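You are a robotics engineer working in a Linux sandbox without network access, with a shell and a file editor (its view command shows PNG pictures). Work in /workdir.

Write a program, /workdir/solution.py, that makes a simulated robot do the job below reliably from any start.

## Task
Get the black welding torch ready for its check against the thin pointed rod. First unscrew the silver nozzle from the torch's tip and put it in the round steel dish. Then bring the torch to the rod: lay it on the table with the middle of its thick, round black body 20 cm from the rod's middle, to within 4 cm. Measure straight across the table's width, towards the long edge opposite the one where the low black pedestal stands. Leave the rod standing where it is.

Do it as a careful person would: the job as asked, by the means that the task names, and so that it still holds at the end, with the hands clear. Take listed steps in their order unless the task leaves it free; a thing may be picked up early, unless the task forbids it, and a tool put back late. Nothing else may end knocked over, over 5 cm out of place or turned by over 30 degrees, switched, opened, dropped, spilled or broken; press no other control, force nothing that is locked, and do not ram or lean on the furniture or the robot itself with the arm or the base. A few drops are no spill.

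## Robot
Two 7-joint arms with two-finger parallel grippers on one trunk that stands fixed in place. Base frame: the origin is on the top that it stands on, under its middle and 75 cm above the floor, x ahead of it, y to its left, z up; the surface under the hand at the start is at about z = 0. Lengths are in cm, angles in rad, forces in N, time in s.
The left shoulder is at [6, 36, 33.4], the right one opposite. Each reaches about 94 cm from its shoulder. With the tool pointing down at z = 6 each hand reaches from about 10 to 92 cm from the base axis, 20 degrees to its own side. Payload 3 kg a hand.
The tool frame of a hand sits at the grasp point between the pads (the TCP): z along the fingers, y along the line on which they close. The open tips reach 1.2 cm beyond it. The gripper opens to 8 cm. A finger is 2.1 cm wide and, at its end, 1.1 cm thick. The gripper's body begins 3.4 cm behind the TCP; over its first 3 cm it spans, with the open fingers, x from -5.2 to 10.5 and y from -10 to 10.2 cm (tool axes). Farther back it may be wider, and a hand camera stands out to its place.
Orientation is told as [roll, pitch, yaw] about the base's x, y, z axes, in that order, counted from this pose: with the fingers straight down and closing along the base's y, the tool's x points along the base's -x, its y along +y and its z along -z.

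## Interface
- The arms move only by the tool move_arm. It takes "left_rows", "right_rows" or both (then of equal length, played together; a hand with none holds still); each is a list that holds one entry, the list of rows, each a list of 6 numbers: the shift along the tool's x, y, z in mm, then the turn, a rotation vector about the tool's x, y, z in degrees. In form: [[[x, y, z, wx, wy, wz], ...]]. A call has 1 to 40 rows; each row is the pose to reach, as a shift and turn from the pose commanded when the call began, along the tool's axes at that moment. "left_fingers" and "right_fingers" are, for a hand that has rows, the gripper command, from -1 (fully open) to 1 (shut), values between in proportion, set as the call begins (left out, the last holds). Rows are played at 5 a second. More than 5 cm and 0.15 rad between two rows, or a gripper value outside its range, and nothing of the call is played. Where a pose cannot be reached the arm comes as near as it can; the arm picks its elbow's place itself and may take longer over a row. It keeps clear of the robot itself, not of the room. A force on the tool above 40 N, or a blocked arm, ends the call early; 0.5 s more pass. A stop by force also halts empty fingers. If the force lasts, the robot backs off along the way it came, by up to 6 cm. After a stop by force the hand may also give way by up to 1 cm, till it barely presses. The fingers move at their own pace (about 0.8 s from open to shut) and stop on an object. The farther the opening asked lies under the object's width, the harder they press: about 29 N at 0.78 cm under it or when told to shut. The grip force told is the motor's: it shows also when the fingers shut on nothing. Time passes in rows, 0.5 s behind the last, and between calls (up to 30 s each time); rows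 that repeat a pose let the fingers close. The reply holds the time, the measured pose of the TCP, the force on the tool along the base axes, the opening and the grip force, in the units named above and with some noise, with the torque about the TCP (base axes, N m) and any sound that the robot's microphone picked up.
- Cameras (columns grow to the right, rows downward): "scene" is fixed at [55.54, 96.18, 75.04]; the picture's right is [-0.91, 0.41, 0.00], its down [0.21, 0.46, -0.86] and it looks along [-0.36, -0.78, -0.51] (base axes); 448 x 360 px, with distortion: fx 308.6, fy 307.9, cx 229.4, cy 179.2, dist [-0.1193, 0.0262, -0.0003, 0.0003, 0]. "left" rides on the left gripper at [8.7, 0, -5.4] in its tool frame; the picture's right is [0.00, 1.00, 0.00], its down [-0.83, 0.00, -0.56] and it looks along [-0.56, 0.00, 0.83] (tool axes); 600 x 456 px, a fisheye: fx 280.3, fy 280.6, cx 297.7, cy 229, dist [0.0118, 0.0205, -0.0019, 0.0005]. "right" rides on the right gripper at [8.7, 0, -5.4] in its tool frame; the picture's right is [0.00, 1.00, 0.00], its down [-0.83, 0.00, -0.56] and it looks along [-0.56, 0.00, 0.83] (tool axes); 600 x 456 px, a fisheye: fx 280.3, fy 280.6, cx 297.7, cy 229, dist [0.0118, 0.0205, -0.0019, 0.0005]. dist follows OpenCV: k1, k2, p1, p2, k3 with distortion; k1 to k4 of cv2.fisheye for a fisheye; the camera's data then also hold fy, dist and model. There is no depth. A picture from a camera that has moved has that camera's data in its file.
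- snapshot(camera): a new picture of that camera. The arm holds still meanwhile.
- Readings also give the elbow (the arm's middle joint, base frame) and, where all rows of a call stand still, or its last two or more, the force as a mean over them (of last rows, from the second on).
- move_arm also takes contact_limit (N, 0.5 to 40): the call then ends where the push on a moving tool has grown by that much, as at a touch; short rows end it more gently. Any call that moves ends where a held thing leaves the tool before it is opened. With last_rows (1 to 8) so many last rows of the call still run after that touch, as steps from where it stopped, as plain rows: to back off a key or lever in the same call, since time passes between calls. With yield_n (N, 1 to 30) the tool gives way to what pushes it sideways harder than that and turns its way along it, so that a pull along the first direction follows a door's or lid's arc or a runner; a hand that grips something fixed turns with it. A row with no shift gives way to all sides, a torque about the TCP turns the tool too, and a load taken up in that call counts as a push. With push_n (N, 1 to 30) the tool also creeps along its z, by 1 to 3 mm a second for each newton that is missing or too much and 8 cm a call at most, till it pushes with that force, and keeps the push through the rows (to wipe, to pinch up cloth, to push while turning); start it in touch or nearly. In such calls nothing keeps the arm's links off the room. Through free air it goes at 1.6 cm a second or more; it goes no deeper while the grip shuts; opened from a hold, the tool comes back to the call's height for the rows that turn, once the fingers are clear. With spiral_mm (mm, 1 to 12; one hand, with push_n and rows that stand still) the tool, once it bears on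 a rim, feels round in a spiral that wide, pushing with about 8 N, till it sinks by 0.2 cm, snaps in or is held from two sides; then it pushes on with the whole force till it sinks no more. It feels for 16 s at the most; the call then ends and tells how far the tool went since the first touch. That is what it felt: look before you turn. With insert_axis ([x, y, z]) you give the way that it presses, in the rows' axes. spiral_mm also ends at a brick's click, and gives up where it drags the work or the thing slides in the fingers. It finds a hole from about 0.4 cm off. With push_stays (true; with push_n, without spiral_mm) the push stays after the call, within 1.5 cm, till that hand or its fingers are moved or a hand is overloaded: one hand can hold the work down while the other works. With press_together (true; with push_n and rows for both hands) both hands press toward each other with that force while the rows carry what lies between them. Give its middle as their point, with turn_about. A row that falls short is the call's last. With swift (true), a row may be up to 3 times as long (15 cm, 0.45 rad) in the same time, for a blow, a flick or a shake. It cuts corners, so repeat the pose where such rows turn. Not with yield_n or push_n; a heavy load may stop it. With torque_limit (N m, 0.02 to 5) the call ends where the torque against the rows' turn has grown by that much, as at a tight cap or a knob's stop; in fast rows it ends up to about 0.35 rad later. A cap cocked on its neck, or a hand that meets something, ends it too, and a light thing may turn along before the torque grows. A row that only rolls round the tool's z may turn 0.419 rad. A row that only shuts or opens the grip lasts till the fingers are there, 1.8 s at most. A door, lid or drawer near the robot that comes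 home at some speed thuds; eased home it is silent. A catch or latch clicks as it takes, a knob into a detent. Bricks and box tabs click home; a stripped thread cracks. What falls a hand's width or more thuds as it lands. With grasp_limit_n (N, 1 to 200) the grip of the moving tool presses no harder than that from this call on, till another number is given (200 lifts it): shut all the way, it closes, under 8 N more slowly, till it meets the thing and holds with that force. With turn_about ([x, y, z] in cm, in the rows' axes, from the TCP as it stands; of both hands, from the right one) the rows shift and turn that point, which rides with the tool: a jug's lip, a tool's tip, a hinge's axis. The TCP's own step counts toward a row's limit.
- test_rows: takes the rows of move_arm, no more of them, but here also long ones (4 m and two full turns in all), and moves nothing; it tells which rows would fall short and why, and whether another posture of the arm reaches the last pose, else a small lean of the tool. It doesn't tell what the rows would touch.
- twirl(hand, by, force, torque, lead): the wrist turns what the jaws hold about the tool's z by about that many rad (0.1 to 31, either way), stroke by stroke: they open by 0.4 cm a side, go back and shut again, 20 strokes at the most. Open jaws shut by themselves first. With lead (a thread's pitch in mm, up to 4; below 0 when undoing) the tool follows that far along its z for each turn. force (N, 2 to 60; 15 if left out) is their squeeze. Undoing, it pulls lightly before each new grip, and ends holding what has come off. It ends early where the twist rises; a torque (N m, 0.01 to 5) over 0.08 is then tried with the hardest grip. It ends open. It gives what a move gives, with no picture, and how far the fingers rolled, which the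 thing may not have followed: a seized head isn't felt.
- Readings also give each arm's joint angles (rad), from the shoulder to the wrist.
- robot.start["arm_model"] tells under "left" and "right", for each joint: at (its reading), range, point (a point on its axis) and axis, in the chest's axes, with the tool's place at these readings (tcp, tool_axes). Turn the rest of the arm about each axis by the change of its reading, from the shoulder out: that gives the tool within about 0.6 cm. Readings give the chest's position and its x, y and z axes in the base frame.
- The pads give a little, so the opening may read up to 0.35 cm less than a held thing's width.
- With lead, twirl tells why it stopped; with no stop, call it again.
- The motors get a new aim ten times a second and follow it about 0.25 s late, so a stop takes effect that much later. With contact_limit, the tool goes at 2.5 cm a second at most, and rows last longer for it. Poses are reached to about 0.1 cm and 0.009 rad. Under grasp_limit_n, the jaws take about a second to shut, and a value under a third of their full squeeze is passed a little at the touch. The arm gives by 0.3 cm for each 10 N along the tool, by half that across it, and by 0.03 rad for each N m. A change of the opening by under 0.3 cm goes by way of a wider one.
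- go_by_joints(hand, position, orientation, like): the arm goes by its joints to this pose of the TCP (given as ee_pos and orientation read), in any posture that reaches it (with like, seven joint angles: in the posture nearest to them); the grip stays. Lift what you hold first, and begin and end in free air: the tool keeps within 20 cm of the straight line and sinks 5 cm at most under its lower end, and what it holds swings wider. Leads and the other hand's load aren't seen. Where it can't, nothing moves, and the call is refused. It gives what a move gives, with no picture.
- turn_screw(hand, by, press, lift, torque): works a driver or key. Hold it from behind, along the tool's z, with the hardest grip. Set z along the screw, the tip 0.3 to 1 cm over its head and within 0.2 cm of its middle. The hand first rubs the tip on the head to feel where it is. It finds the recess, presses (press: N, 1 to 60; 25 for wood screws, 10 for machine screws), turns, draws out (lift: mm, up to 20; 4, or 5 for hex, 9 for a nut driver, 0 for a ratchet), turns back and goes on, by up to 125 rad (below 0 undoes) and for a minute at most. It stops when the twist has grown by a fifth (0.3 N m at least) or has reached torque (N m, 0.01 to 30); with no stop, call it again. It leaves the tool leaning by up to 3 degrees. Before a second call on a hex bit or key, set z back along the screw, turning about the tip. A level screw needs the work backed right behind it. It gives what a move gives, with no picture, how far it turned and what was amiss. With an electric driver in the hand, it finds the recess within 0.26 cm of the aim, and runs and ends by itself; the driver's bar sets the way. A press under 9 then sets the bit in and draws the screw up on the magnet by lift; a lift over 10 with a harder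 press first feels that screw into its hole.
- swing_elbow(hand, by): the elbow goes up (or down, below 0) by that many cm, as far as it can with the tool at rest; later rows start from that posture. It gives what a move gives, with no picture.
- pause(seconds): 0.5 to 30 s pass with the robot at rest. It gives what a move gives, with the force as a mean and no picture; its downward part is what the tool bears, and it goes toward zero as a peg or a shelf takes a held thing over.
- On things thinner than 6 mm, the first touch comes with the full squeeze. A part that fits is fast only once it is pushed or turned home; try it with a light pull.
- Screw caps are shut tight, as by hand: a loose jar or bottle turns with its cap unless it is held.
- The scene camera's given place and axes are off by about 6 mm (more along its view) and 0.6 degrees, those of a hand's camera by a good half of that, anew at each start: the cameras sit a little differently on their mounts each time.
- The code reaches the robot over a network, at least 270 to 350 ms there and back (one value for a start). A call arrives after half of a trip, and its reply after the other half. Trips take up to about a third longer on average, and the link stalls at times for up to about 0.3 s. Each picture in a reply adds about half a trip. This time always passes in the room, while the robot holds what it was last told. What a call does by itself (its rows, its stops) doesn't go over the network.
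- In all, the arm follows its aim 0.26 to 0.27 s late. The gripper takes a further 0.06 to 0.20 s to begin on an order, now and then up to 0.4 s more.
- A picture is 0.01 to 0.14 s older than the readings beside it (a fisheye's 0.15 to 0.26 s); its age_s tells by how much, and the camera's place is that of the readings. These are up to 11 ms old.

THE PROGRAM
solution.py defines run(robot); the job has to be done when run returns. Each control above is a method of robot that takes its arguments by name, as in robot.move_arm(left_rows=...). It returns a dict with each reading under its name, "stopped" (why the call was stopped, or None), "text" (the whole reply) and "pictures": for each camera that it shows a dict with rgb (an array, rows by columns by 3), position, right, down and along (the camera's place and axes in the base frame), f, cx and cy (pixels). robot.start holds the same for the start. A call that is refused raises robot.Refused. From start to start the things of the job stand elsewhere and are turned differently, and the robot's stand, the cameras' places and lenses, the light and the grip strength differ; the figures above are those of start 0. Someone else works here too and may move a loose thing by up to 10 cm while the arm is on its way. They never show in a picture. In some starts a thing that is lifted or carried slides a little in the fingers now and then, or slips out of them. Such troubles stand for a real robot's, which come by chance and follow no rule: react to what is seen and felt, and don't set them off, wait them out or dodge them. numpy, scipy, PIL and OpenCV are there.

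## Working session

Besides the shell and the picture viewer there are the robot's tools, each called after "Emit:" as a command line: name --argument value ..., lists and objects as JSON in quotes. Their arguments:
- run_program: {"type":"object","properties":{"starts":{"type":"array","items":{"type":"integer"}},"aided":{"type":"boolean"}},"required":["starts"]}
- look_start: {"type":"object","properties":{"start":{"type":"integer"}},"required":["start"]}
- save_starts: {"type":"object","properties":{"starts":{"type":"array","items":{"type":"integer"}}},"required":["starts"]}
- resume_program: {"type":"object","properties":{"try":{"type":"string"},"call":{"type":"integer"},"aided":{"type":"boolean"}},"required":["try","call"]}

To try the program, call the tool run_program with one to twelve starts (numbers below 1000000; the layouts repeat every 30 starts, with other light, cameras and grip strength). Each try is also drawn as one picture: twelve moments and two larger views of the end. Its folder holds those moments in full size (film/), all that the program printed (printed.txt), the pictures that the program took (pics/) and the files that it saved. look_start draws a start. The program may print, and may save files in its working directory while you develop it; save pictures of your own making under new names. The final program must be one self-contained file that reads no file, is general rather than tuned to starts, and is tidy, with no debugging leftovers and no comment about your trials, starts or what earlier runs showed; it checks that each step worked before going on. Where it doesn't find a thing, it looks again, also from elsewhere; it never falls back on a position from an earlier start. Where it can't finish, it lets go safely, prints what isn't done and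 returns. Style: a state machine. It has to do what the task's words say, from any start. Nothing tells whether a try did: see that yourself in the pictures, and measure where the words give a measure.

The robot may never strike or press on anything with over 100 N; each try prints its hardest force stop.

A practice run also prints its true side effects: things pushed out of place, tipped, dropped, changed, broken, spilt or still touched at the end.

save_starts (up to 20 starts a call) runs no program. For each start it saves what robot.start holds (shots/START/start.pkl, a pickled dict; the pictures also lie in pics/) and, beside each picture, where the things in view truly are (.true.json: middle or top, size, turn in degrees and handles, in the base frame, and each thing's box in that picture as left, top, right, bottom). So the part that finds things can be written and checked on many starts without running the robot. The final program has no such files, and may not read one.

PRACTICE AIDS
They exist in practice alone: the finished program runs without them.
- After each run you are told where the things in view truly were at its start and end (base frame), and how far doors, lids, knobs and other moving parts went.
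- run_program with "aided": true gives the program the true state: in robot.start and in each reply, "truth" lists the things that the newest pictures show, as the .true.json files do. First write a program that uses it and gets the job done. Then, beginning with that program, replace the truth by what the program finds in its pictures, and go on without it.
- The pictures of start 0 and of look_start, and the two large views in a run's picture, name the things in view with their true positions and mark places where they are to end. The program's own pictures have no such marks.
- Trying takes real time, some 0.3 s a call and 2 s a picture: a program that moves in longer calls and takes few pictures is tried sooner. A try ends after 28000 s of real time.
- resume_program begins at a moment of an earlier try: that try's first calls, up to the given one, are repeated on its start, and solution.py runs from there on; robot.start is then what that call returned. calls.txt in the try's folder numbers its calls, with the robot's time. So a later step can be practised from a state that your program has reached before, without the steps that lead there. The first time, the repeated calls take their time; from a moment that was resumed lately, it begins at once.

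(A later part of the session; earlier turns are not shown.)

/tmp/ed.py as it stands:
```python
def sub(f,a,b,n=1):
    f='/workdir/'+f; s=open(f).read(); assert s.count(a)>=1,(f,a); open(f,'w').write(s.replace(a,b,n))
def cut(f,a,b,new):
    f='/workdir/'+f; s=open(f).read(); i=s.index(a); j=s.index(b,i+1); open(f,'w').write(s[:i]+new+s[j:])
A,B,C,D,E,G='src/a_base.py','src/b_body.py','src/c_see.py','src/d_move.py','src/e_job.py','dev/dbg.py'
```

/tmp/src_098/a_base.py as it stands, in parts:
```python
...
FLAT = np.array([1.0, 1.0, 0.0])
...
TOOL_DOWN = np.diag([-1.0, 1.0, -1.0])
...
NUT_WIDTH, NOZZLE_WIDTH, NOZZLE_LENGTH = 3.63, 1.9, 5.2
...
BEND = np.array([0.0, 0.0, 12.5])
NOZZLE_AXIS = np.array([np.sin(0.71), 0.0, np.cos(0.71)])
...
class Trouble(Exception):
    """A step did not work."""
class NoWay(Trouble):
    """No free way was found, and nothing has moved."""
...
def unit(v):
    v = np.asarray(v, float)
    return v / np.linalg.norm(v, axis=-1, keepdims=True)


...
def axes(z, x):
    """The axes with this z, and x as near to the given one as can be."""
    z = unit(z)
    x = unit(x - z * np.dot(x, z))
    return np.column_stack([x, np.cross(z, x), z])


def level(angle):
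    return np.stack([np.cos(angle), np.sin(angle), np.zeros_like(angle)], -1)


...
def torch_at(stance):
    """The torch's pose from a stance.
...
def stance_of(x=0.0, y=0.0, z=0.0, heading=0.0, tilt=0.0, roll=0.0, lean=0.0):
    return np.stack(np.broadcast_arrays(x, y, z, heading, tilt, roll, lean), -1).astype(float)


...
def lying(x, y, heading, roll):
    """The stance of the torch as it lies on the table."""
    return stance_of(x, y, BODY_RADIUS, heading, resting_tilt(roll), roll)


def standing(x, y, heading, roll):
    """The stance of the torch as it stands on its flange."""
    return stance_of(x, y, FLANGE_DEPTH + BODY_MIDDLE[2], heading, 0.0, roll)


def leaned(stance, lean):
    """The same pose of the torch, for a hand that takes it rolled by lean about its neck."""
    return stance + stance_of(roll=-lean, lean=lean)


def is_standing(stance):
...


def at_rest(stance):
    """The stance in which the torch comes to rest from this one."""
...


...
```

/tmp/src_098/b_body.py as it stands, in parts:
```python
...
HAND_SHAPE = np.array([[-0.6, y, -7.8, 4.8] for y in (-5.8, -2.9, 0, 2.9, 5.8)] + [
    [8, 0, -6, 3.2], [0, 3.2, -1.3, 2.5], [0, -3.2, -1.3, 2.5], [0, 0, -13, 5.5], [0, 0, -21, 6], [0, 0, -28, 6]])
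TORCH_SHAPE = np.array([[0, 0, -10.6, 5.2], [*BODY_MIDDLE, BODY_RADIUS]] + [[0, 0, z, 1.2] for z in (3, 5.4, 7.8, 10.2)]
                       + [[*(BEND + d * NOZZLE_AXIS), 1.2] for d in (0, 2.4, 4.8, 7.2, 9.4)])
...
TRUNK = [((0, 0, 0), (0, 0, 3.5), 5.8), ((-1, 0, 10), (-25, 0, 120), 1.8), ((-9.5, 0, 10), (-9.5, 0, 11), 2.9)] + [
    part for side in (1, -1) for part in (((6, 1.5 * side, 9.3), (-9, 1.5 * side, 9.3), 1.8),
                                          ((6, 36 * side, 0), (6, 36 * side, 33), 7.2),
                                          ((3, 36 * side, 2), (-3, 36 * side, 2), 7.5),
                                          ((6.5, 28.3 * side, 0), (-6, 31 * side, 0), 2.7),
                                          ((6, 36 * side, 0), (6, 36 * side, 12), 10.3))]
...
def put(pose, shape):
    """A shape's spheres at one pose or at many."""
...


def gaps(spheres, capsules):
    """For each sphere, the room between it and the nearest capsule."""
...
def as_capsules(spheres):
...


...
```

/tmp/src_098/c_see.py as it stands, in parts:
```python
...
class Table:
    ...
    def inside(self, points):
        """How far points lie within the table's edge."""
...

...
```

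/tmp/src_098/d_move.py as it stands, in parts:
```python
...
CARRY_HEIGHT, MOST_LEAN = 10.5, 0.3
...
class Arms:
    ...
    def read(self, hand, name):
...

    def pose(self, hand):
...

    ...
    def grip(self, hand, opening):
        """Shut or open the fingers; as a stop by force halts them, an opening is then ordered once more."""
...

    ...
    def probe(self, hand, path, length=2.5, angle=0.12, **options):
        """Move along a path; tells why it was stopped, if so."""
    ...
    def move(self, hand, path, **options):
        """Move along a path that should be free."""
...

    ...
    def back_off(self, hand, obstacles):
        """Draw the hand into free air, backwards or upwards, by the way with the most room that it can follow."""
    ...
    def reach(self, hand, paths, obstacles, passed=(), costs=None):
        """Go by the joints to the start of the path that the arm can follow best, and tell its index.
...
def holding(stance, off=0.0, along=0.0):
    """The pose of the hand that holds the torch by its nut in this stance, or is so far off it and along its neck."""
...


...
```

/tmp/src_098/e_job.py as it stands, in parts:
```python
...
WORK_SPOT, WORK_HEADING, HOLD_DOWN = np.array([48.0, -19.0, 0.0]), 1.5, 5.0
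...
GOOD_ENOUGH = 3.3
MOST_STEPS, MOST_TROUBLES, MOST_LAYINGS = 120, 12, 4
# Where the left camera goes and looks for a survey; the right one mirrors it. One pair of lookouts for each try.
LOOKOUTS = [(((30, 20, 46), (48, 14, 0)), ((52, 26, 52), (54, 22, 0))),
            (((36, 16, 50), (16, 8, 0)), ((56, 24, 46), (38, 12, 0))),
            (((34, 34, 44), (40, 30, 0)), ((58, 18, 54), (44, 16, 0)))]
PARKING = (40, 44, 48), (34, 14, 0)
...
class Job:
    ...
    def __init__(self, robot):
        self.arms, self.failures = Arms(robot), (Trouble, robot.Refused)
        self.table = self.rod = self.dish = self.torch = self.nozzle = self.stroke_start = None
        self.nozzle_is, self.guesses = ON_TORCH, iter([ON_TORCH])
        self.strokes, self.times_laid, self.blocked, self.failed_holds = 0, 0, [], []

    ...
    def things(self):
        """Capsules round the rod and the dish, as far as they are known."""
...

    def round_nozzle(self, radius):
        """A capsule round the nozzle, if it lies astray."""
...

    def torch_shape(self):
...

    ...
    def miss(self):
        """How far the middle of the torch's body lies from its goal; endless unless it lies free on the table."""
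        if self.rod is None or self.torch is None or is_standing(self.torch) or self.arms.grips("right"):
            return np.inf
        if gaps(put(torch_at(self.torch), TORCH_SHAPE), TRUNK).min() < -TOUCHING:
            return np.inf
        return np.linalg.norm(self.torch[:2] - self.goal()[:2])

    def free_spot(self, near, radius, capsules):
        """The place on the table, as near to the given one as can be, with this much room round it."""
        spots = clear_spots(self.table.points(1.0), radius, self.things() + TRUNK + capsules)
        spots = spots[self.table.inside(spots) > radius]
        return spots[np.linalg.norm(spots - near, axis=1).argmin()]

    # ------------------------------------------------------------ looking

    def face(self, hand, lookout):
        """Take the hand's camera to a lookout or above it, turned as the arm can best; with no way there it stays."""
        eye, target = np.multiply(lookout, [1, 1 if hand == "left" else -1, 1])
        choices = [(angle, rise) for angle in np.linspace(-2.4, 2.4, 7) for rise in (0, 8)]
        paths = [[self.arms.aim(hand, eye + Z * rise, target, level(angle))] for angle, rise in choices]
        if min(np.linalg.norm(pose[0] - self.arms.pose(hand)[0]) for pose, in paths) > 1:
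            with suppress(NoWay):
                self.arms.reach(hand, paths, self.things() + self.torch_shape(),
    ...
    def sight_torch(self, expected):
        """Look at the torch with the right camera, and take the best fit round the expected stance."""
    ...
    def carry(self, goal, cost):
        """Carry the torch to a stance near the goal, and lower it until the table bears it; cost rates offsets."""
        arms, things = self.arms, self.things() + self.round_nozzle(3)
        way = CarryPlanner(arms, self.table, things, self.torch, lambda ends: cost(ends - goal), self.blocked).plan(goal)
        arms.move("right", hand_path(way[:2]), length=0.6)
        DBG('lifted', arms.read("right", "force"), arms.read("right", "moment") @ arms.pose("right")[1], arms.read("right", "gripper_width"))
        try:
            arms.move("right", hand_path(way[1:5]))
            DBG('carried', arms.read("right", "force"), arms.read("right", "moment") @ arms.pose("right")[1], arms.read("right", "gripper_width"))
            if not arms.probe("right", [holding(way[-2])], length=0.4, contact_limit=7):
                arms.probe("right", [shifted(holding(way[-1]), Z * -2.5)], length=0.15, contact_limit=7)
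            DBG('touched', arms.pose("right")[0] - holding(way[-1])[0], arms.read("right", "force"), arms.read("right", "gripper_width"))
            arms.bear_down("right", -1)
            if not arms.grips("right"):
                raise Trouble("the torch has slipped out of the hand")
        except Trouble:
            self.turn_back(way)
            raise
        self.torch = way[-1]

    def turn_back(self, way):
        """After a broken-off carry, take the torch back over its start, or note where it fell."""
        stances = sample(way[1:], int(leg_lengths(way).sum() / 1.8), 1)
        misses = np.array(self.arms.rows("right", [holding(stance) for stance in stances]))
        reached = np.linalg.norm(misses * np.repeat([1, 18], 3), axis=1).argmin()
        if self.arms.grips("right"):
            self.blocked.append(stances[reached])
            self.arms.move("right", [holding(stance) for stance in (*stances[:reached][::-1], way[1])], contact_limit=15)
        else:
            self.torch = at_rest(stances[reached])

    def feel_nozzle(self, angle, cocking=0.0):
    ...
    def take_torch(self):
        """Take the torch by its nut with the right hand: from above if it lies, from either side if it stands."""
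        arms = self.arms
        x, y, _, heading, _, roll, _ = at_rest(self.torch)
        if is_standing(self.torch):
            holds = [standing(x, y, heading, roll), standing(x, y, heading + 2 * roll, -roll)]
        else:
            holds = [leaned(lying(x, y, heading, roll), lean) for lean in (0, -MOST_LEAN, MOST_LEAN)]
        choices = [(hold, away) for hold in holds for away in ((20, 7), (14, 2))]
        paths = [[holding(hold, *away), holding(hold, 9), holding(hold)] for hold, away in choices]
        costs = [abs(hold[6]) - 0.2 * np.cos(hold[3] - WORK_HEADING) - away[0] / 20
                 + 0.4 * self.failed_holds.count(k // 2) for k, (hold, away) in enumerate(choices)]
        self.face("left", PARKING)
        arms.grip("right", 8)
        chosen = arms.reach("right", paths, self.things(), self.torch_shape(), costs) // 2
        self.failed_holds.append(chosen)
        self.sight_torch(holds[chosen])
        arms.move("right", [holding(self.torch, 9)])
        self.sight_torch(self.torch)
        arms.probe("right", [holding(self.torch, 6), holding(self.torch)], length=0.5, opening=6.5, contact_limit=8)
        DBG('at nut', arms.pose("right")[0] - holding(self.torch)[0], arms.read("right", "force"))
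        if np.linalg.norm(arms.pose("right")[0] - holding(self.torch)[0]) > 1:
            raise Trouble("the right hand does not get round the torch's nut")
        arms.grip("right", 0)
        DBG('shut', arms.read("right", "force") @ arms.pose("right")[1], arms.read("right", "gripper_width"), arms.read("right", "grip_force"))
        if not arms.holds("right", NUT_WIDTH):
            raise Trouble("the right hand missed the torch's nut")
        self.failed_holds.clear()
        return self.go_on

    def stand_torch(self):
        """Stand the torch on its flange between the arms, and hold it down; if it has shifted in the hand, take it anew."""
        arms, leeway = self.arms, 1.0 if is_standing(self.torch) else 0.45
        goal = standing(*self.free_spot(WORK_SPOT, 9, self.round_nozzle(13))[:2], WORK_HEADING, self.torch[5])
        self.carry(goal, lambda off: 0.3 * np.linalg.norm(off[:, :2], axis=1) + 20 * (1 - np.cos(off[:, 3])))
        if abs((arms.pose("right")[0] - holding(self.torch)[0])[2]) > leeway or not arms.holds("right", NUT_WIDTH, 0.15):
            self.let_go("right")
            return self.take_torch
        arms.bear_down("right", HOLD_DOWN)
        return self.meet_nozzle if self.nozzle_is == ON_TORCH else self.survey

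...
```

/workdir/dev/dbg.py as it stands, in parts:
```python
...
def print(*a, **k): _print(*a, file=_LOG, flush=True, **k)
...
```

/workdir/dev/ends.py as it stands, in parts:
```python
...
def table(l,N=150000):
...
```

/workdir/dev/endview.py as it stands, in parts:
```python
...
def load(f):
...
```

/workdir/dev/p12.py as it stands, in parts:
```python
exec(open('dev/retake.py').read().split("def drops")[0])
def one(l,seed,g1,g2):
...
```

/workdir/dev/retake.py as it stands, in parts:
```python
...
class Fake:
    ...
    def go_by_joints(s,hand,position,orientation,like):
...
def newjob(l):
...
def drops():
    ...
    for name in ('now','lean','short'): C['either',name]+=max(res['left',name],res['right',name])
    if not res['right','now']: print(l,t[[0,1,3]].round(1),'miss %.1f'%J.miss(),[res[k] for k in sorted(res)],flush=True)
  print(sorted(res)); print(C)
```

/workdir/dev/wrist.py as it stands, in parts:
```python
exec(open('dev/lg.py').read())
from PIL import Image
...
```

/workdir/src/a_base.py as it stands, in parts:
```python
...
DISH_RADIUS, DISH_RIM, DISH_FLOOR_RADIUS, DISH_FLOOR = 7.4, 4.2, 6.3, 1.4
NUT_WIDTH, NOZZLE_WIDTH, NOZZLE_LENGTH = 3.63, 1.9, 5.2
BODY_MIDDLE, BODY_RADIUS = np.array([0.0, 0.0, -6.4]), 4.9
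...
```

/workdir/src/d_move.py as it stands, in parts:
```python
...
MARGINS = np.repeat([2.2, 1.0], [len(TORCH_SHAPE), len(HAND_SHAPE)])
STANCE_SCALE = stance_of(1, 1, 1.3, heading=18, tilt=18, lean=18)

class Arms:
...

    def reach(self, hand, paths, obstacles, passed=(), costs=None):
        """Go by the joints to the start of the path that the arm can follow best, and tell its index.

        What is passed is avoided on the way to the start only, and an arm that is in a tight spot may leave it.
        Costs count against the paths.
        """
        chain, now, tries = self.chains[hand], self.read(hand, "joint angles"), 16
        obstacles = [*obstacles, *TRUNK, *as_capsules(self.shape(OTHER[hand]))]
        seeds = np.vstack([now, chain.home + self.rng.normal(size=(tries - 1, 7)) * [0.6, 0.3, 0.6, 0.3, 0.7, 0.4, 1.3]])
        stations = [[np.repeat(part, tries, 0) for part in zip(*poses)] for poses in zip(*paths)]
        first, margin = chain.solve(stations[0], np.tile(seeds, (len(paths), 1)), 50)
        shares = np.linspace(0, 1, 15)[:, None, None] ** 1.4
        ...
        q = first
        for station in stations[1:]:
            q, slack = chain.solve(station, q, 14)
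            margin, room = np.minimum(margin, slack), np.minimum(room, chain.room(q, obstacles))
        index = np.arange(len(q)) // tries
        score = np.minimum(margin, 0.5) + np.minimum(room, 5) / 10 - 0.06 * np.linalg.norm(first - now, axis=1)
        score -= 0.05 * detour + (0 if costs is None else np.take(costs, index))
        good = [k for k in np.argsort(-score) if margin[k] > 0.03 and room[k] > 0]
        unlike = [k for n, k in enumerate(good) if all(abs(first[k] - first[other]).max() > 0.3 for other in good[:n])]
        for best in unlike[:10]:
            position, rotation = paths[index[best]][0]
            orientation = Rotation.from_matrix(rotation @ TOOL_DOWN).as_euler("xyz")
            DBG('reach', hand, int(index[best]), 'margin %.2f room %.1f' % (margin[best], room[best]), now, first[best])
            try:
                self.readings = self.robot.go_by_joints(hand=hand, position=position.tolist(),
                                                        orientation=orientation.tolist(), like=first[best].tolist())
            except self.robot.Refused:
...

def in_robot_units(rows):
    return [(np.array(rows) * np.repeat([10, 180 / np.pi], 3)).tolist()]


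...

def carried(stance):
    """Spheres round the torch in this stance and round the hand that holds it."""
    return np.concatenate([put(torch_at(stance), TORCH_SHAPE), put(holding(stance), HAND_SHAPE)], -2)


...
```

```bash
cd /workdir; head -30 dev/lg.py | cut -c1-160; cat > dev/sw1.py <<'E'
exec(open('dev/lg.py').read())
def DBG(*a): pass
t=lying(0,0,0,1.42); T=torch_at(t); TS=as_capsules(put(T,TORCH_SHAPE))
print(put(T,TORCH_SHAPE).round(1))
xs=np.arange(-2,32,1.5); ys=np.arange(15,-15.1,-1.5)
def free(poses,rod): return min(gaps(put(p,HAND_SHAPE),[(rod,rod+Z*13.7,0.8)]).min() for p in poses)
PL=[(5*Z,Z),(7.5*Z,Z),(10*Z,Z),(BEND+2.5*NOZZLE_AXIS,NOZZLE_AXIS)]
grips={}
for i,(p,a) in enumerate(PL):
  for side in (1,-1):
    for tilt in (-0.45,0,0.45):
        pt=T[0]+T[1]@p; ax=unit((T[1]@a)*FLAT); down=unit(-Z-ax*np.tan(tilt)); R=axes(down,ax*side)
        poses=[(pt-down*h,R) for h in (9,4,0)]
        sp=put(poses[-1],HAND_SHAPE); own=gaps(sp[[0,1,2,3,4,5,8]],TS[:2]).min(); low=(sp[:6,2]-sp[:6,3]).min()
        print(i,side,tilt,'z %.1f own %.1f low %.1f'%(pt[2],own,low))
        if own>0 and low>0: grips[i,side,tilt]=poses
import collections
C=collections.Counter()
for y in ys:
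    s=''
    for x in xs:
        rod=np.array([x,y,0.])
        if gaps(put(T,TORCH_SHAPE),[(rod,rod+Z*13.7,0.6)]).min()<0: s+=' ##'; continue
        if max(free([holding(leaned(t,l),*a) for a in ((14,2),(9,0),(0,0))],rod) for l in (0,-.3,.3))>0: s+='  .'; continue
        ok=[k for k,g in grips.items() if free(g,rod)>0]; s+='%3d'%len(ok); C.update(ok); C['n']+=1
    print('%5.1f'%y,s)
print(C)
E
python3 dev/sw1.py
```

```text
import time,glob,pickle,sys
def DBG(*a): print(*[round(float(x), 2) if isinstance(x, (float, np.floating)) else x for x in a],end='; ')
for f in sorted(glob.glob('src/*.py')): exec(open(f).read())
np.set_printoptions(precision=2,suppress=True,linewidth=200)
def load(run): return pickle.load(open(f'runs/{run}/log.pkl','rb'))
def toolv(v,h): r=v['readings']; return np.array(r[h+'_ee_pos']),Rotation.from_euler('xyz',r[h+'_orientation']).as_matrix()@TOOL_DOWN
def view(L,v,masked=HANDS):
    p=v['picture']; c=v['camera']
    if c in HANDS: p=dict(p,position=p['position']+toolv(v,c)[1]@v['errors'][c])
    sp=[s for h in masked for s in Chain(L['arm_model'][h],np.array([0,0,33.4])).shape(np.array([v['readings'][h+'_joint angles']]))[0] if s[3]>2.5]
    return View(p,sp)
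def crop(V,P,r,size=300,im=None):
    u,v=V.project(np.array(P,float)); M=np.array([[size/2/r,0,size/2-u*size/2/r],[0,size/2/r,size/2-v*size/2/r]])
    return cv2.warpAffine(V.picture['rgb'] if im is None else im,M,(size,size),flags=cv2.INTER_CUBIC)
def save(ims,cols,name='v/a.png',gamma=1):
    h=max(i.shape[0] for i in ims); w=max(i.shape[1] for i in ims); M=np.zeros(((len(ims)+cols-1)//cols*h,cols*w,3),np.uint8)
    for k,i in enumerate(ims):
        if i.ndim==2: i=np.dstack([i]*3)
        M[k//cols*h:k//cols*h+i.shape[0],k%cols*w:k%cols*w+i.shape[1]]=np.clip(i,0,255)
    cv2.imwrite(name,(255*(M[...,::-1]/255.)**gamma).astype(np.uint8))
def dots(V,P,im=None,c=(255,0,0)):
    im=V.picture['rgb'].copy() if im is None else im
    for u in V.project(np.array(P,float)).reshape(-1,2):
        if u[0]>-1e3: cv2.circle(im,(int(round(u[0])),int(round(u[1]))),0,c,-1)
    return im
def outline(V,caps):
    P=[]
    for a,b,r in caps:
        for t in np.linspace(0,1,25):
            c=np.array(a)+(np.array(b)-np.array(a))*t; ax=np.array(b,float)-a; s=unit(np.cross(c-V.eye,ax if np.linalg.norm(ax)>0 else Z)); u=np.cross(s,unit(c-
[[-4.1  0.   5.7  5.2]
 [ 0.   0.   4.9  4.9]
 [ 9.2  0.   3.1  1.2]
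 [11.6  0.   2.7  1.2]
 [13.9  0.   2.2  1.2]
 [16.3  0.   1.8  1.2]
 [18.6  0.   1.3  1.2]
 [20.4 -1.5  1.2  1.2]
 [22.2 -3.1  1.1  1.2]
 [24.1 -4.6  1.   1.2]
 [25.7 -6.1  0.9  1.2]]
0 1 -0.45 z 2.8 own -1.1 low 4.7
0 1 0 z 2.8 own 2.3 low 5.6
0 1 0.45 z 2.8 own 5.3 low 1.5
0 -1 -0.45 z 2.8 own -6.7 low 1.5
0 -1 0 z 2.8 own -3.1 low 5.6
0 -1 0.45 z 2.8 own 1.3 low 4.7
1 1 -0.45 z 2.3 own 0.9 low 4.2
1 1 0 z 2.3 own 4.3 low 5.1
1 1 0.45 z 2.3 own 7.5 low 1.0
1 -1 -0.45 z 2.3 own -4.2 low 1.0
1 -1 0 z 2.3 own -1.5 low 5.1
1 -1 0.45 z 2.3 own 2.9 low 4.2
2 1 -0.45 z 1.8 own 3.0 low 3.8
2 1 0 z 1.8 own 6.5 low 4.6
2 1 0.45 z 1.8 own 9.7 low 0.5
2 -1 -0.45 z 1.8 own -1.7 low 0.5
2 -1 0 z 1.8 own 0.5 low 4.6
2 -1 0.45 z 1.8 own 4.8 low 3.8
3 1 -0.45 z 1.2 own 4.8 low 3.2
3 1 0 z 1.2 own 8.0 low 4.0
3 1 0.45 z 1.2 own 11.1 low -0.0
3 -1 -0.45 z 1.2 own 5.8 low -0.0
3 -1 0 z 1.2 own 6.9 low 4.0
3 -1 0.45 z 1.2 own 9.7 low 3.2
 15.0   .  .  .  .  .  .  .  .  .  .  .  .  .  .  .  .  .  .  .  .  .  .  .
 13.5   .  .  .  .  .  .  .  .  .  .  .  .  .  .  .  .  .  .  .  .  .  .  .
 12.0   .  .  .  .  .  .  .  .  .  .  .  .  .  .  .  .  .  .  .  .  .  .  .
 10.5   .  .  .  .  .  .  .  .  .  .  .  .  .  .  .  .  .  .  .  .  .  .  .
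  9.0   .  .  .  .  .  .  .  .  .  9  5  .  .  .  .  .  .  .  .  .  .  .  .
  7.5   .  .  .  .  .  .  . 12 10  6  5  3  5  .  .  .  .  .  .  .  .  .  .
  6.0   .  .  .  .  .  .  . 11  8  5  4  2  3  4  .  .  .  .  .  .  .  .  .
  4.5  ## ## ## ##  . 13 13 12  9  4  4  1  1  3  .  .  .  .  .  .  .  .  .
  3.0  ## ## ## ## ## 11 10  7  5  3  3  1  1  0  .  .  .  .  .  .  .  .  .
  1.5  ## ## ## ## ## 10  9 ## ## ## ## ## ##  0 ##  .  .  .  .  .  .  .  .
  0.0  ## ## ## ## ## 10  9 ## ## ## ## ## ## ## ## ##  .  .  .  .  .  .  .
 -1.5  ## ## ## ## ## 10  9 ## ## ## ## ## ##  0 ## ## ##  .  .  .  .  .  .
 -3.0  ## ## ## ## ## 11  9  7  5  3  2  1  0  0  . ## ## ##  .  .  .  .  .
 -4.5  ## ## ## ##  . 13 13 11  9  4  3  1  0  2  .  . ## ## ## ##  .  .  .
 -6.0   .  .  .  .  .  .  . 10  8  5  3  1  1  2  .  .  . ## ## ##  .  .  .
 -7.5   .  .  .  .  .  .  . 12  9  5  3  1  2  .  .  .  .  . ## ##  .  .  .
 -9.0   .  .  .  .  .  .  .  .  .  9  3  .  .  .  .  .  .  .  .  .  .  .  .
-10.5   .  .  .  .  .  .  .  .  .  .  .  .  .  .  .  .  .  .  .  .  .  .  .
-12.0   .  .  .  .  .  .  .  .  .  .  .  .  .  .  .  .  .  .  .  .  .  .  .
-13.5   .  .  .  .  .  .  .  .  .  .  .  .  .  .  .  .  .  .  .  .  .  .  .
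-15.0   .  .  .  .  .  .  .  .  .  .  .  .  .  .  .  .  .  .  .  .  .  .  .
Counter({'n': 74, (3, -1, 0.45): 58, (3, 1, 0): 51, (2, 1, 0.45): 50, (2, -1, 0.45): 46, (3, -1, 0): 40, (1, 1, 0.45): 32, (2, 1, 0): 26, (1, -1, 0.45): 24, (2, -1, 0): 18, (0, 1, 0.45): 18, (3, 1, -0.45): 17, (1, 1, 0): 14, (0, -1, 0.45): 10, (1, 1, -0.45): 8, (0, 1, 0): 6})
```

```bash
cd /workdir; cat > dev/sw2.py <<'E'
__name__='x'; exec(open('dev/retake.py').read())
rng=np.random.default_rng(5); D=[]
for k in range(3):
    for l,t in drops():
        t=t+stance_of(*rng.normal(size=2)*3,heading=rng.normal()*0.3); J=newjob(l)
        if gaps(put(torch_at(t),TORCH_SHAPE),[(J.rod,J.rod+Z*13,0.8)]+J.things()[1:]+TRUNK).min()<0: continue
        D.append((l,t))
print(len(D)); bad=[]
for l,t in D:
    J=newjob(l); J.torch=t; J.face('left',PARKING); J.face('right',LOOKOUTS[0][1])
    holds=[leaned(t,a) for a in (0,-.3,.3)]
    paths=[[holding(h,*a),holding(h,9),holding(h)] for h in holds for a in ((20,7),(14,2))]
    try: J.arms.reach('right',paths,J.things(),J.torch_shape())
    except NoWay:
        g=[max(min(gaps(put(p,HAND_SHAPE),c).min() for p in path) for path in paths) for c in (J.things()[:1],J.things()[1:],TRUNK)]
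        print(l,t[[0,1,3,5]].round(1),'miss %.1f'%J.miss(),np.round(g,1),flush=True); bad.append((l,t))
pickle.dump((D,bad),open('/tmp/drops.pkl','wb')); print(len(bad),len(D))
E
time python3 dev/sw2.py
```

```text
352
2 [28.  -6.1  1.1  1.4] miss 15.2 [-0.9 23.2 18.8]
3 [ 30.9 -28.4   1.4   1.4] miss 25.1 [-3.5 21.8 15.2]
4 [47.3  9.2  1.   1.4] miss 38.7 [22.7 12.4 32.6]
4 [41.4 12.6  1.8 -1.4] miss 34.9 [21.9  1.  16.5]
4 [23.8 14.1  0.3  1.4] miss 23.0 [15.1 -1.2 16.6]
6 [ 26.6 -12.6  -1.5   1.4] miss 22.8 [18.6 30.1  5.9]
7 [29.4 -7.6  1.2  1.4] miss 15.6 [-4.1 21.1 17.9]
8 [55.5 -3.1  1.1  1.4] miss 45.4 [27.4 25.1 43.3]
8 [51.8 14.8  0.9  1.4] miss 48.8 [34.8 10.7 36.7]
8 [39.3  8.4  0.9  1.4] miss 34.9 [23.3 11.7 26.4]
11 [ 37.8 -18.2   1.3  -1.4] miss 26.2 [-1.3 10.6 24.7]
12 [34.8  8.3  1.6  1.4] miss 36.3 [25.  10.6 13.8]
12 [23.7  7.8  1.3 -1.4] miss 27.8 [22.7 17.7  7.6]
12 [  8.6 -12.5   0.4   1.4] miss 3.0 [-0.7 37.4  6.4]
14 [31.2 -9.3  1.5 -1.4] miss 18.7 [-1.9 30.5 16.4]
14 [12.  -3.2  1.8 -1.4] miss 2.3 [19.1 41.3 -1.3]
15 [58.8 -1.3  1.2  1.4] miss 34.4 [ 6.7  3.4 43.5]
17 [ 22.4 -17.6   1.3   1.4] miss 16.3 [-2.6 13.8 10.2]
18 [43.8 -4.3  2.4 -1.4] miss 33.8 [-0.3 15.7 13.8]
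18 [35.5 -7.5  2.  -1.4] miss 25.9 [-1.8 17.5 14.9]
19 [43.  -7.8  2.1  1.4] miss 25.3 [-3.4  8.3 20.7]
19 [18.9 -5.5  2.  -1.4] miss 11.9 [19.8 28.5 -1.9]
20 [38.  -2.9  0.8 -1.4] miss 19.9 [-0.6 17.  31.2]
16 [ 34.1 -16.    1.2  -1.4] miss 15.9 [-2.4 20.8 22.5]
23 [40.8 -6.7  1.7  1.4] miss 24.5 [-2.6 26.5 23.4]
23 [36.7 -4.4  1.5  1.4] miss 19.9 [-3.5 24.2 22.2]
23 [30.3 11.   1.7 -1.4] miss 8.5 [10.9 17.4  7.8]
27 [ 24.  -11.4   1.   -1.4] miss 9.3 [-0.3  7.8 14.9]
27 [10.4 -7.7  1.5  1.4] miss 5.0 [18.3 18.  -2.6]
4 [44.1 14.9  1.6 -1.4] miss 38.4 [25.3  3.3 20.5]
5 [22.9  7.5 -1.3 -1.4] miss 14.1 [-1.  18.6 11.1]
7 [12.7 -5.9  1.5  1.4] miss 10.3 [15.6 34.1 -0.1]
8 [44.4 13.7  1.2  1.4] miss 42.1 [30.   6.5 25.1]
8 [39.9 12.4  1.4  1.4] miss 37.9 [27.1  7.4 19.2]
10 [ 49.5 -11.3   1.7   1.4] miss 30.9 [-0.  21.5 32.2]
10 [18.8 -4.6  2.1 -1.4] miss 2.9 [20.1 26.7 -2.5]
14 [32.5 -7.8  1.2 -1.4] miss 19.4 [-0.7 25.7 21.1]
17 [ 34.3 -21.9   2.    1.4] miss 28.0 [-1.4 14.  15.9]
17 [15.7 -9.9  0.8  1.4] miss 6.1 [-0.  13.2  8.7]
18 [44.5 -3.1  2.5 -1.4] miss 34.5 [-0.5 15.4 12.6]
18 [21.9 -8.4  2.2 -1.4] miss 13.1 [ 7.4 25.  -1. ]
19 [ 37.1 -11.9   1.6   1.4] miss 23.6 [-0.1  9.4 20.3]
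20 [ 40.2 -10.2   1.3  -1.4] miss 25.0 [-4.3 20.1 26.8]
20 [17.5 19.3  1.1 -1.4] miss 16.3 [23.3  9.6 -0.9]
2 [51.2  0.8  0.9  1.4] miss 38.3 [19.8 17.9 39.4]
23 [43.2 -5.3  1.9  1.4] miss 25.6 [-3.7 26.3 22.8]
26 [23.5 -9.   0.9  1.4] miss 20.9 [-2.5 21.3 15.7]
27 [ 26.4 -13.5   1.2  -1.4] miss 12.3 [-0.7  8.8 14.8]
2 [ 20.  -11.4   1.1   1.4] miss 10.8 [-1.3 28.7  9.9]
3 [11.7 -9.3  1.3 -1.4] miss 4.7 [14.1 27.9 -0.8]
4 [48.3 12.3  1.5  1.4] miss 40.9 [25.8  7.3 26.4]
4 [44.3 14.1  1.7 -1.4] miss 38.2 [24.7  2.5 19.7]
4 [21.6 15.4  0.2  1.4] miss 23.1 [14.  -1.5 15.2]
4 [ 16.4 -10.8   0.6   1.4] miss 7.3 [-2.5 15.8 11.7]
5 [19.4  0.7 -2.1 -1.4] miss 9.5 [11.8 32.2 -1.4]
6 [ 34.4 -17.7  -1.9   1.4] miss 31.9 [23.3 32.5  7.1]
7 [ 48.4 -10.6   1.8  -1.4] miss 33.3 [-1.1 19.  29.3]
7 [ 46.2 -13.    1.6   1.4] miss 32.4 [-0.3 20.5 29.2]
7 [ 32.3 -13.2   1.7   1.4] miss 21.6 [-0.4 27.1 14.1]
7 [26.2 -3.3  0.9  1.4] miss 10.3 [-3.6 17.9 18.7]
8 [44.7 16.4  0.9  1.4] miss 44.1 [32.7  6.3 28.8]
8 [28.   8.9  1.4  1.4] miss 26.9 [22.4 13.3 10.1]
10 [17.8 -2.3  2.3 -1.4] miss 2.2 [23.1 28.1 -3.7]
11 [ 33.3 -18.3   1.6  -1.4] miss 23.0 [-0.7 13.2 16.6]
12 [  3.6 -10.8   0.7   1.4] miss 3.5 [ 7.2 34.4 -1.3]
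14 [17.2 -5.2  2.1 -1.4] miss 4.5 [15.9 42.  -4.1]
16 [32.8 -8.4  0.3  1.4] miss 12.6 [-1.9 22.  28. ]
17 [ 37.4 -21.2   2.2   1.4] miss 30.1 [-1.6 13.8 15.9]
18 [ 43.9 -11.8   2.2   1.4] miss 35.0 [-2.  21.9 20.9]
21 [48.4 -9.4  1.6 -1.4] miss 32.3 [-0.6 23.4 31.3]
23 [37.  -7.4  1.5  1.4] miss 22.3 [-1.4 26.4 21.8]
23 [25.6 13.2  1.3 -1.4] miss 5.6 [12.1 16.8  6.9]
27 [ 24.4 -15.3   1.3  -1.4] miss 11.7 [-0.2 10.9 11.6]
73 352
real	3m39.019s
user	3m29.390s
sys	0m9.763s
```

```bash
cd /workdir; cat > /tmp/e99.py <<'E'
exec(open('/tmp/ed.py').read())
sub(A,"NUT_WIDTH, NOZZLE_WIDTH, NOZZLE_LENGTH = 3.63, 1.9, 5.2","NUT_WIDTH, NECK_WIDTH, NOZZLE_WIDTH, NOZZLE_LENGTH = 3.63, 1.7, 1.9, 5.2")
sub(D,'''    def reach(self, hand, paths, obstacles, passed=(), costs=None):
        """Go by the joints to the start of the path that the arm can follow best, and tell its index.

''','''    def postures(self, hand, paths, obstacles, passed=(), costs=None):
        """The postures from which the arm can follow one of the paths, the best first, each with that path's index.

''')
cut(D,"        unlike = [k for n","def in_robot_units",'''        DBG('postures', len(good), np.sort(margin)[-1:], np.sort(room)[-1:], np.sort(np.minimum(margin * 10, room))[-1:])
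        return [(first[k], index[k]) for n, k in enumerate(good) if (abs(first[k] - first[good[:n]]).max(1) > 0.3).all()]

    def reach(self, hand, paths, obstacles, passed=(), costs=None):
        """Go by the joints to the start of the path that the arm can follow best, and tell its index."""
        for posture, index in self.postures(hand, paths, obstacles, passed, costs)[:10] if paths else []:
            position, rotation = paths[index][0]
            orientation = Rotation.from_matrix(rotation @ TOOL_DOWN).as_euler("xyz")
            DBG('reach', hand, int(index), posture)
            try:
                self.readings = self.robot.go_by_joints(hand=hand, position=position.tolist(),
                                                        orientation=orientation.tolist(), like=posture.tolist())
            except self.robot.Refused:
                continue
            if self.readings["stopped"]:
                raise Trouble(f"the {hand} arm was stopped: {self.readings['stopped']}")
            return index
        raise NoWay(f"the {hand} arm finds no free way")


''')
sub(D,'''def carried(stance):''','''def ways_to_nut(torch):
    """The holds in which the torch can be taken, from above if it lies and from either side if it stands; and paths."""
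    x, y, _, heading, _, roll, _ = at_rest(torch)
    if is_standing(torch):
        holds = [standing(x, y, heading, roll), standing(x, y, heading + 2 * roll, -roll)]
    else:
        holds = [leaned(lying(x, y, heading, roll), lean) for lean in (0, -MOST_LEAN, MOST_LEAN)]
    return holds, [[holding(hold, *away), holding(hold, 9), holding(hold)] for hold in holds for away in ((20, 7), (14, 2))]


def swinging(stance, grip, angle):
    """The path of the hand that comes down on the lying torch's neck, swings it about the body, and goes up again."""
    (place, direction), side, tilt = grip

    def by_neck(share, rise, back):
        origin, rotation = torch_at(stance + stance_of(heading=angle * share))
        along = unit(rotation @ direction * FLAT)
        down = unit(-Z - along * np.tan(tilt))
        return np.maximum(origin + rotation @ place, [-np.inf, -np.inf, 1.8]) + rise * Z - back * down, axes(down, side * along)

    return ([by_neck(0, 0, back) for back in (16, 5, 0)] + [by_neck(share, 1.5, 0) for share in np.linspace(0, 1, 8)]
            + [by_neck(1, 0, back) for back in (0, 8)])


def carried(stance):''')
sub(D,'''STANCE_SCALE =''','''# How the neck may be gripped: a place on it with its direction there, the side of the hand's x, and the hand's tilt.
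NECK_PLACES = (5 * Z, Z), (7.5 * Z, Z), (10 * Z, Z), (BEND + 2.5 * NOZZLE_AXIS, NOZZLE_AXIS)
NECK_GRIPS = [(place, side, tilt) for place in NECK_PLACES for side, tilt in ((1, 0), (1, 0.35), (-1, 0.45))]
STANCE_SCALE =''')
cut(E,'''        """Take the torch by its nut with the right hand: from above''','''        self.failed_holds.append''','''        """Take the torch by its nut with the right hand, in a hold that has not failed lately if there is one."""
        arms, (holds, paths) = self.arms, ways_to_nut(self.torch)
        costs = [abs(hold[6]) - 0.2 * np.cos(hold[3] - WORK_HEADING) + 0.4 * self.failed_holds.count(k) + shortness
                 for k, hold in enumerate(holds) for shortness in (0, 0.3)]
        self.face("left", PARKING)
        arms.grip("right", 8)
        try:
            chosen = arms.reach("right", paths, self.things(), self.torch_shape(), costs) // 2
        except NoWay:
            if is_standing(self.torch) or self.times_swung == MOST_SWINGS:
                raise
            return self.swing_torch
''')
sub(E,'''    def stand_torch(self):''','''    def swing_torch(self):
        """Take the lying torch by its neck, and swing it about its body to where the hand can get at the nut."""
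        arms, start, things = self.arms, at_rest(self.torch), self.things() + self.round_nozzle(3)
        choices = [(grip, angle) for angle in SWINGS if self.swing_helps(start, angle, things) for grip in NECK_GRIPS]
        paths = [swinging(start, *choice) for choice in choices]
        choice = choices[arms.reach("right", paths, things, self.torch_shape(), [0.15 * abs(angle) for _, angle in choices])]
        DBG('swing', choice[0][0][0], choice[0][1:], choice[1], len(choices))
        self.sight_torch(start)
        path = swinging(self.torch, *choice)
        arms.move("right", path[1:2])
        arms.probe("right", path[2:3], length=0.5, opening=5.5, contact_limit=5)
        arms.grip("right", 0)
        DBG('at neck', arms.pose("right")[0] - path[2][0], arms.read("right", "force"), arms.read("right", "gripper_width"))
        if not arms.holds("right", NECK_WIDTH):
            raise Trouble("the right hand missed the torch's neck")
        self.times_swung += 1
        arms.move("right", path[3:-2], length=0.5, contact_limit=15)
        DBG('swung', arms.read("right", "force"), arms.read("right", "gripper_width"))
        arms.probe("right", path[-2:-1], length=0.3, contact_limit=5)
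        arms.grip("right", 5.5)
        self.torch = self.torch + stance_of(heading=choice[1])
        arms.move("right", path[-1:], length=1, contact_limit=8)
        arms.back_off("right", things + self.torch_shape())
        return self.survey

    def stand_torch(self):''')
sub(E,'''    # ------------------------------------------------------------ looking
''','''    def swing_helps(self, start, angle, things):
        """Whether the lying torch has room to swing about its body by this angle, and its nut is then within reach."""
        stances = start + stance_of(heading=np.linspace(0, angle, 30))
        spheres = put(torch_at(stances), TORCH_SHAPE)
        room = np.minimum(gaps(spheres, things + TRUNK), self.table.inside(spheres[..., :3]) + 3)
        padded = [(a, b, radius + 1.5) for a, b, radius in things]
        return (room > np.minimum(room[0] - 0.3, 1)).all() and self.arms.postures("right", ways_to_nut(stances[-1])[1], padded)

    # ------------------------------------------------------------ looking
''')
sub(E,"MOST_STEPS, MOST_TROUBLES, MOST_LAYINGS = 120, 12, 4","MOST_STEPS, MOST_TROUBLES, MOST_LAYINGS, MOST_SWINGS = 120, 12, 4, 4\nSWINGS = np.outer([0.35, 0.7, 1.1, 1.5, 2.0], [1, -1]).ravel()")
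sub(E,"self.strokes, self.times_laid, self.blocked, self.failed_holds = 0, 0, [], []","self.strokes, self.times_laid, self.times_swung, self.has_fallen = 0, 0, 0, False\n        self.blocked, self.failed_holds = [], []")
sub(E,"            self.torch = at_rest(stances[reached])\n","            self.torch, self.has_fallen = at_rest(stances[reached]), True\n")
sub(E,"        self.torch = way[-1]\n","        self.torch, self.has_fallen = way[-1], False\n")
sub(E,'''endless unless it lies free on the table."""
        if self.rod is None or self.torch is None or is_standing(self.torch) or self.arms.grips("right"):''','''endless unless it was laid free on the table."""
        if self.rod is None or self.torch is None or self.has_fallen or is_standing(self.torch) or self.arms.grips("right"):''')
E
python3 /tmp/e99.py
cat > dev/sw3.py <<'E'
__name__='x'; exec(open('dev/retake.py').read())
D,bad=pickle.load(open('/tmp/drops.pkl','rb')); n=0; part=int(sys.argv[1])
for i,(l,t) in enumerate(bad):
    if i%2!=part or (len(sys.argv)>2 and str(i) not in sys.argv[2:]): continue
    J=newjob(l); J.torch=t; J.face('left',PARKING); J.face('right',LOOKOUTS[0][1]); t0=time.time()
    things=J.things(); sw=[a for a in SWINGS if J.swing_helps(t,a,things)]
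    ch=[(g,a) for a in sw for g in range(len(NECK_GRIPS))]
    try: r=ch[J.arms.reach('right',[swinging(t,NECK_GRIPS[g],a) for g,a in ch],things,J.torch_shape(),[0.15*abs(a) for _,a in ch])]; r=(r[0],float(r[1]))
    except NoWay: r='NOWAY'; n+=1
    print(i,l,t[[0,1,3,5]].round(1),np.array(sw),r,'%.0fs'%(time.time()-t0),flush=True)
print(n)
E
(python3 dev/sw3.py 0 > /tmp/sw3a.txt 2>&1 &  python3 dev/sw3.py 1 > /tmp/sw3b.txt 2>&1; wait); sort -n /tmp/sw3a.txt /tmp/sw3b.txt | tr -s ' '
```

```text
0 2 [28. -6.1 1.1 1.4] [ 0.7 1.1 -2. ] (11, 0.7) 2s
1 3 [ 30.9 -28.4 1.4 1.4] [-0.7 -1.1 -1.5 -2. ] (10, -0.7) 2s
2 4 [47.3 9.2 1. 1.4] [] NOWAY 0s
3 4 [41.4 12.6 1.8 -1.4] [-1.5 -2. ] NOWAY 1s
4 4 [23.8 14.1 0.3 1.4] [-0.7] (9, -0.7) 1s
5 6 [ 26.6 -12.6 -1.5 1.4] [0.35 0.7 1.1 1.5 2. ] NOWAY 2s
6 7 [29.4 -7.6 1.2 1.4] [0.7 1.1 1.5] (11, 0.7) 1s
7 8 [55.5 -3.1 1.1 1.4] [0.35 0.7 1.1 1.5 2. ] (9, 0.35) 2s
8 8 [51.8 14.8 0.9 1.4] [] NOWAY 0s
9 8 [39.3 8.4 0.9 1.4] [-0.35 -0.7 -1.1 -1.5 -2. ] (0, -0.35) 2s
10 11 [ 37.8 -18.2 1.3 -1.4] [] NOWAY 0s
11 12 [34.8 8.3 1.6 1.4] [0.35 0.7 1.1 1.5 2. ] (6, 0.35) 2s
12 12 [23.7 7.8 1.3 -1.4] [-0.35 -0.7 -1.1 -1.5 -2. ] (3, -0.35) 2s
13 12 [ 8.6 -12.5 0.4 1.4] [0.35] NOWAY 1s
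14 14 [31.2 -9.3 1.5 -1.4] [] NOWAY 0s
15
15 14 [12. -3.2 1.8 -1.4] [-0.35] NOWAY 0s
16 15 [58.8 -1.3 1.2 1.4] [] NOWAY 0s
17
17 17 [ 22.4 -17.6 1.3 1.4] [0.7 1.1] (11, 0.7) 1s
18 18 [43.8 -4.3 2.4 -1.4] [-0.35 -0.7 -1.1 -1.5 -2. ] (8, -0.35) 2s
19 18 [35.5 -7.5 2. -1.4] [-0.7 -1.1] (9, -0.7) 1s
20 19 [43. -7.8 2.1 1.4] [0.7 1.1 2. ] (11, 0.7) 2s
21 19 [18.9 -5.5 2. -1.4] [-0.35 -0.7 -1.1 -1.5 ] NOWAY 2s
22 20 [38. -2.9 0.8 -1.4] [-0.7 2. ] (4, -0.7) 1s
23 16 [ 34.1 -16. 1.2 -1.4] [0.7 1.1 1.5] (11, 0.7) 2s
24 23 [40.8 -6.7 1.7 1.4] [0.7 1.1 1.5 2. ] NOWAY 2s
25 23 [36.7 -4.4 1.5 1.4] [0.7 1.1 1.5 2. ] NOWAY 2s
26 23 [30.3 11. 1.7 -1.4] [-0.7] (6, -0.7) 1s
27 27 [ 24. -11.4 1. -1.4] [0.35 0.7 1.1 ] (5, 0.35) 1s
28 27 [10.4 -7.7 1.5 1.4] [-0.35 -0.7 ] (9, -0.35) 1s
29 4 [44.1 14.9 1.6 -1.4] [-1.5] (0, -1.5) 1s
30 5 [22.9 7.5 -1.3 -1.4] [] NOWAY 0s
31 7 [12.7 -5.9 1.5 1.4] [-0.35 -0.7 ] (9, -0.35) 1s
32 8 [44.4 13.7 1.2 1.4] [] NOWAY 0s
33 8 [39.9 12.4 1.4 1.4] [-1.1 -1.5 -2. ] (0, -1.1) 2s
34 10 [ 49.5 -11.3 1.7 1.4] [-0.35 -0.7 ] (11, -0.35) 1s
35 10 [18.8 -4.6 2.1 -1.4] [-0.35 -0.7 -1.1 -1.5 ] NOWAY 2s
36 14 [32.5 -7.8 1.2 -1.4] [ 1.1 -1.1 -1.5] (7, -1.1) 2s
37 17 [ 34.3 -21.9 2. 1.4] [] NOWAY 0s
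38 17 [15.7 -9.9 0.8 1.4] [0.35] (8, 0.35) 1s
39 18 [44.5 -3.1 2.5 -1.4] [-0.35 -0.7 -1.1 -1.5 -2. ] (8, -0.35) 2s
40 18 [21.9 -8.4 2.2 -1.4] [-0.35 -0.7 ] NOWAY 1s
41 19 [ 37.1 -11.9 1.6 1.4] [0.35 0.7 1.1 1.5 ] NOWAY 2s
42 20 [ 40.2 -10.2 1.3 -1.4] [-0.7 -1.1 -1.5 -2. ] (11, -0.7) 2s
43 20 [17.5 19.3 1.1 -1.4] [] NOWAY 0s
44 2 [51.2 0.8 0.9 1.4] [0.35 0.7 1.1 1.5 ] (0, 0.35) 2s
45 23 [43.2 -5.3 1.9 1.4] [0.7 1.1 1.5 2. ] NOWAY 2s
46 26 [23.5 -9. 0.9 1.4] [-0.7 -1.1 -1.5 -2. ] (10, -0.7) 2s
47 27 [ 26.4 -13.5 1.2 -1.4] [0.35 0.7 ] (5, 0.35) 1s
48 2 [ 20. -11.4 1.1 1.4] [0.35 0.7 ] (8, 0.35) 1s
49 3 [11.7 -9.3 1.3 -1.4] [-0.35 -0.7 ] (8, -0.35) 1s
50 4 [48.3 12.3 1.5 1.4] [] NOWAY 0s
51 4 [44.3 14.1 1.7 -1.4] [-1.5] (0, -1.5) 1s
52 4 [21.6 15.4 0.2 1.4] [] NOWAY 0s
53 4 [ 16.4 -10.8 0.6 1.4] [0.7] NOWAY 1s
54 5 [19.4 0.7 -2.1 -1.4] [1.1] NOWAY 1s
55 6 [ 34.4 -17.7 -1.9 1.4] [0.35 0.7 1.1 1.5 2. ] NOWAY 2s
56 7 [ 48.4 -10.6 1.8 -1.4] [-0.35 -0.7 -1.1 ] NOWAY 1s
57 7 [ 46.2 -13. 1.6 1.4] [-0.35 -0.7 ] (10, -0.35) 1s
58 7 [ 32.3 -13.2 1.7 1.4] [0.35 0.7 1.1 ] NOWAY 2s
59 7 [26.2 -3.3 0.9 1.4] [0.7 1.1 1.5] (11, 0.7) 1s
60 8 [44.7 16.4 0.9 1.4] [] NOWAY 0s
61 8 [28. 8.9 1.4 1.4] [-0.35 -0.7 -1.1 -1.5 -2. ] (3, -0.35) 2s
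62 10 [17.8 -2.3 2.3 -1.4] [-0.7 -1.1 -1.5 -2. ] NOWAY 2s
63 11 [ 33.3 -18.3 1.6 -1.4] [0.35 0.7 1.1 ] (11, 0.35) 1s
64 12 [ 3.6 -10.8 0.7 1.4] [-0.35] (9, -0.35) 1s
65 14 [17.2 -5.2 2.1 -1.4] [-0.35 -0.7 -1.1 ] NOWAY 1s
66 16 [32.8 -8.4 0.3 1.4] [1.1 1.5] (9, 1.1) 1s
67 17 [ 37.4 -21.2 2.2 1.4] [] NOWAY 0s
68 18 [ 43.9 -11.8 2.2 1.4] [-0.35 -0.7 -1.1 -1.5 ] (10, -0.35) 2s
69 21 [48.4 -9.4 1.6 -1.4] [-0.35 -0.7 -1.1 ] (8, -0.35) 1s
70 23 [37. -7.4 1.5 1.4] [0.7 1.1 1.5] NOWAY 1s
71 23 [25.6 13.2 1.3 -1.4] [-0.35] (0, -0.35) 1s
72 27 [ 24.4 -15.3 1.3 -1.4] [0.35 0.7 ] (8, 0.35) 1s
```

```bash
cd /workdir; echo "slips:"; for r in $(ls runs | cut -c1-3 | sort -u | tail -32); do n=$(ls -d runs/${r}_* | wc -l); s=$(grep -l "left the tool" runs/${r}_*/printed.txt runs/${r}_*/log.txt 2>/dev/null | xargs -r -n1 dirname | sort -u | sed 's/.*start//' | tr '\n' ' '); echo -n "$r($n): $s| "; done; echo
cat > dev/sw4.py <<'E'
__name__='x'; exec(open('dev/retake.py').read())
D,bad=pickle.load(open('/tmp/drops.pkl','rb')); part=int(sys.argv[1])
PL=list(NECK_PLACES)+[(BEND+4.5*NOZZLE_AXIS,NOZZLE_AXIS),(3*Z,Z)]
ST=[(1,0),(1,.35),(-1,.45),(1,-.35),(-1,0),(-1,.7)]
def sw(stance,grip,move):
    (place,direction),side,tilt=grip
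    def by_neck(share,rise,back):
        origin,rotation=torch_at(stance+move*share); along=unit(rotation@direction*FLAT); down=unit(-Z-along*np.tan(tilt))
        return np.maximum(origin+rotation@place,[-np.inf,-np.inf,1.8])+rise*Z-back*down,axes(down,side*along)
    return [by_neck(0,0,b) for b in (16,5,0)]+[by_neck(s,1.5,0) for s in np.linspace(0,1,6)]+[by_neck(1,0,8)]
def helps(J,start,move,things):
    stances=start+np.linspace(0,1,30)[:,None]*move; spheres=put(torch_at(stances),TORCH_SHAPE)
    room=np.minimum(gaps(spheres,things+TRUNK),J.table.inside(spheres[...,:3])+3)
    return (room>np.minimum(room[0]-0.3,1)).all() and J.arms.postures('right',ways_to_nut(stances[-1])[1],[(a,b,r+1.5) for a,b,r in things])
out={}
for i,(l,t) in enumerate(bad):
    if i%2!=part: continue
    J=newjob(l); J.torch=t; J.face('left',PARKING); J.face('right',LOOKOUTS[0][1]); things=J.things()
    moves=[stance_of(heading=a) for a in SWINGS]+[stance_of(*level(t[3])*d) for d in (-6,-12,-20,6,12)]
    ok=[k for k,m in enumerate(moves) if helps(J,t,m,things)]; res=set()
    own=J.torch_shape()[:2]
    ch=[(p,s,k) for p in range(len(PL)) for s in range(len(ST)) for k in ok if gaps(put(sw(t,(PL[p],*ST[s]),moves[k])[2],HAND_SHAPE[:6]),own).min()>0.3]
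    for p in range(len(PL)):
      for s in range(len(ST)):
        c=[x for x in ch if x[:2]==(p,s)]
        if c: res|={c[ix] for _,ix in J.arms.postures('right',[sw(t,(PL[p],*ST[s]),moves[k]) for _,_,k in c],things,J.torch_shape(),[-9*(k>=10) for _,_,k in c])}|{c[ix] for _,ix in J.arms.postures('right',[sw(t,(PL[p],*ST[s]),moves[k]) for _,_,k in c],things,J.torch_shape(),[9*(k>=10) for _,_,k in c])}
    out[i]=(ok,res)
pickle.dump(out,open('/tmp/sw4_%d.pkl'%part,'wb'))
E
(timeout 560 python3 dev/sw4.py 0 & timeout 560 python3 dev/sw4.py 1; wait); ls /tmp/sw4_*
```

```text
slips:
067(1): | 068(12): | 069(4): | 070(7): 348 | 071(9): 353 | 072(7): 344 353 | 073(8): 332 353 381 | 074(4): | 075(6): | 076(1): | 077(2): | 078(12): 523 | 079(1): | 080(1): | 081(12): | 082(12): | 083(12): 601 607 611 | 084(3): | 085(1): | 086(12): | 087(4): | 088(1): | 089(1): | 090(1): | 091(6): | 092(4): | 093(3): | 094(12): | 095(2): | 096(1): | 097(7): 755 | 098(12): 791 | 
/tmp/sw4_0.pkl
/tmp/sw4_1.pkl
```

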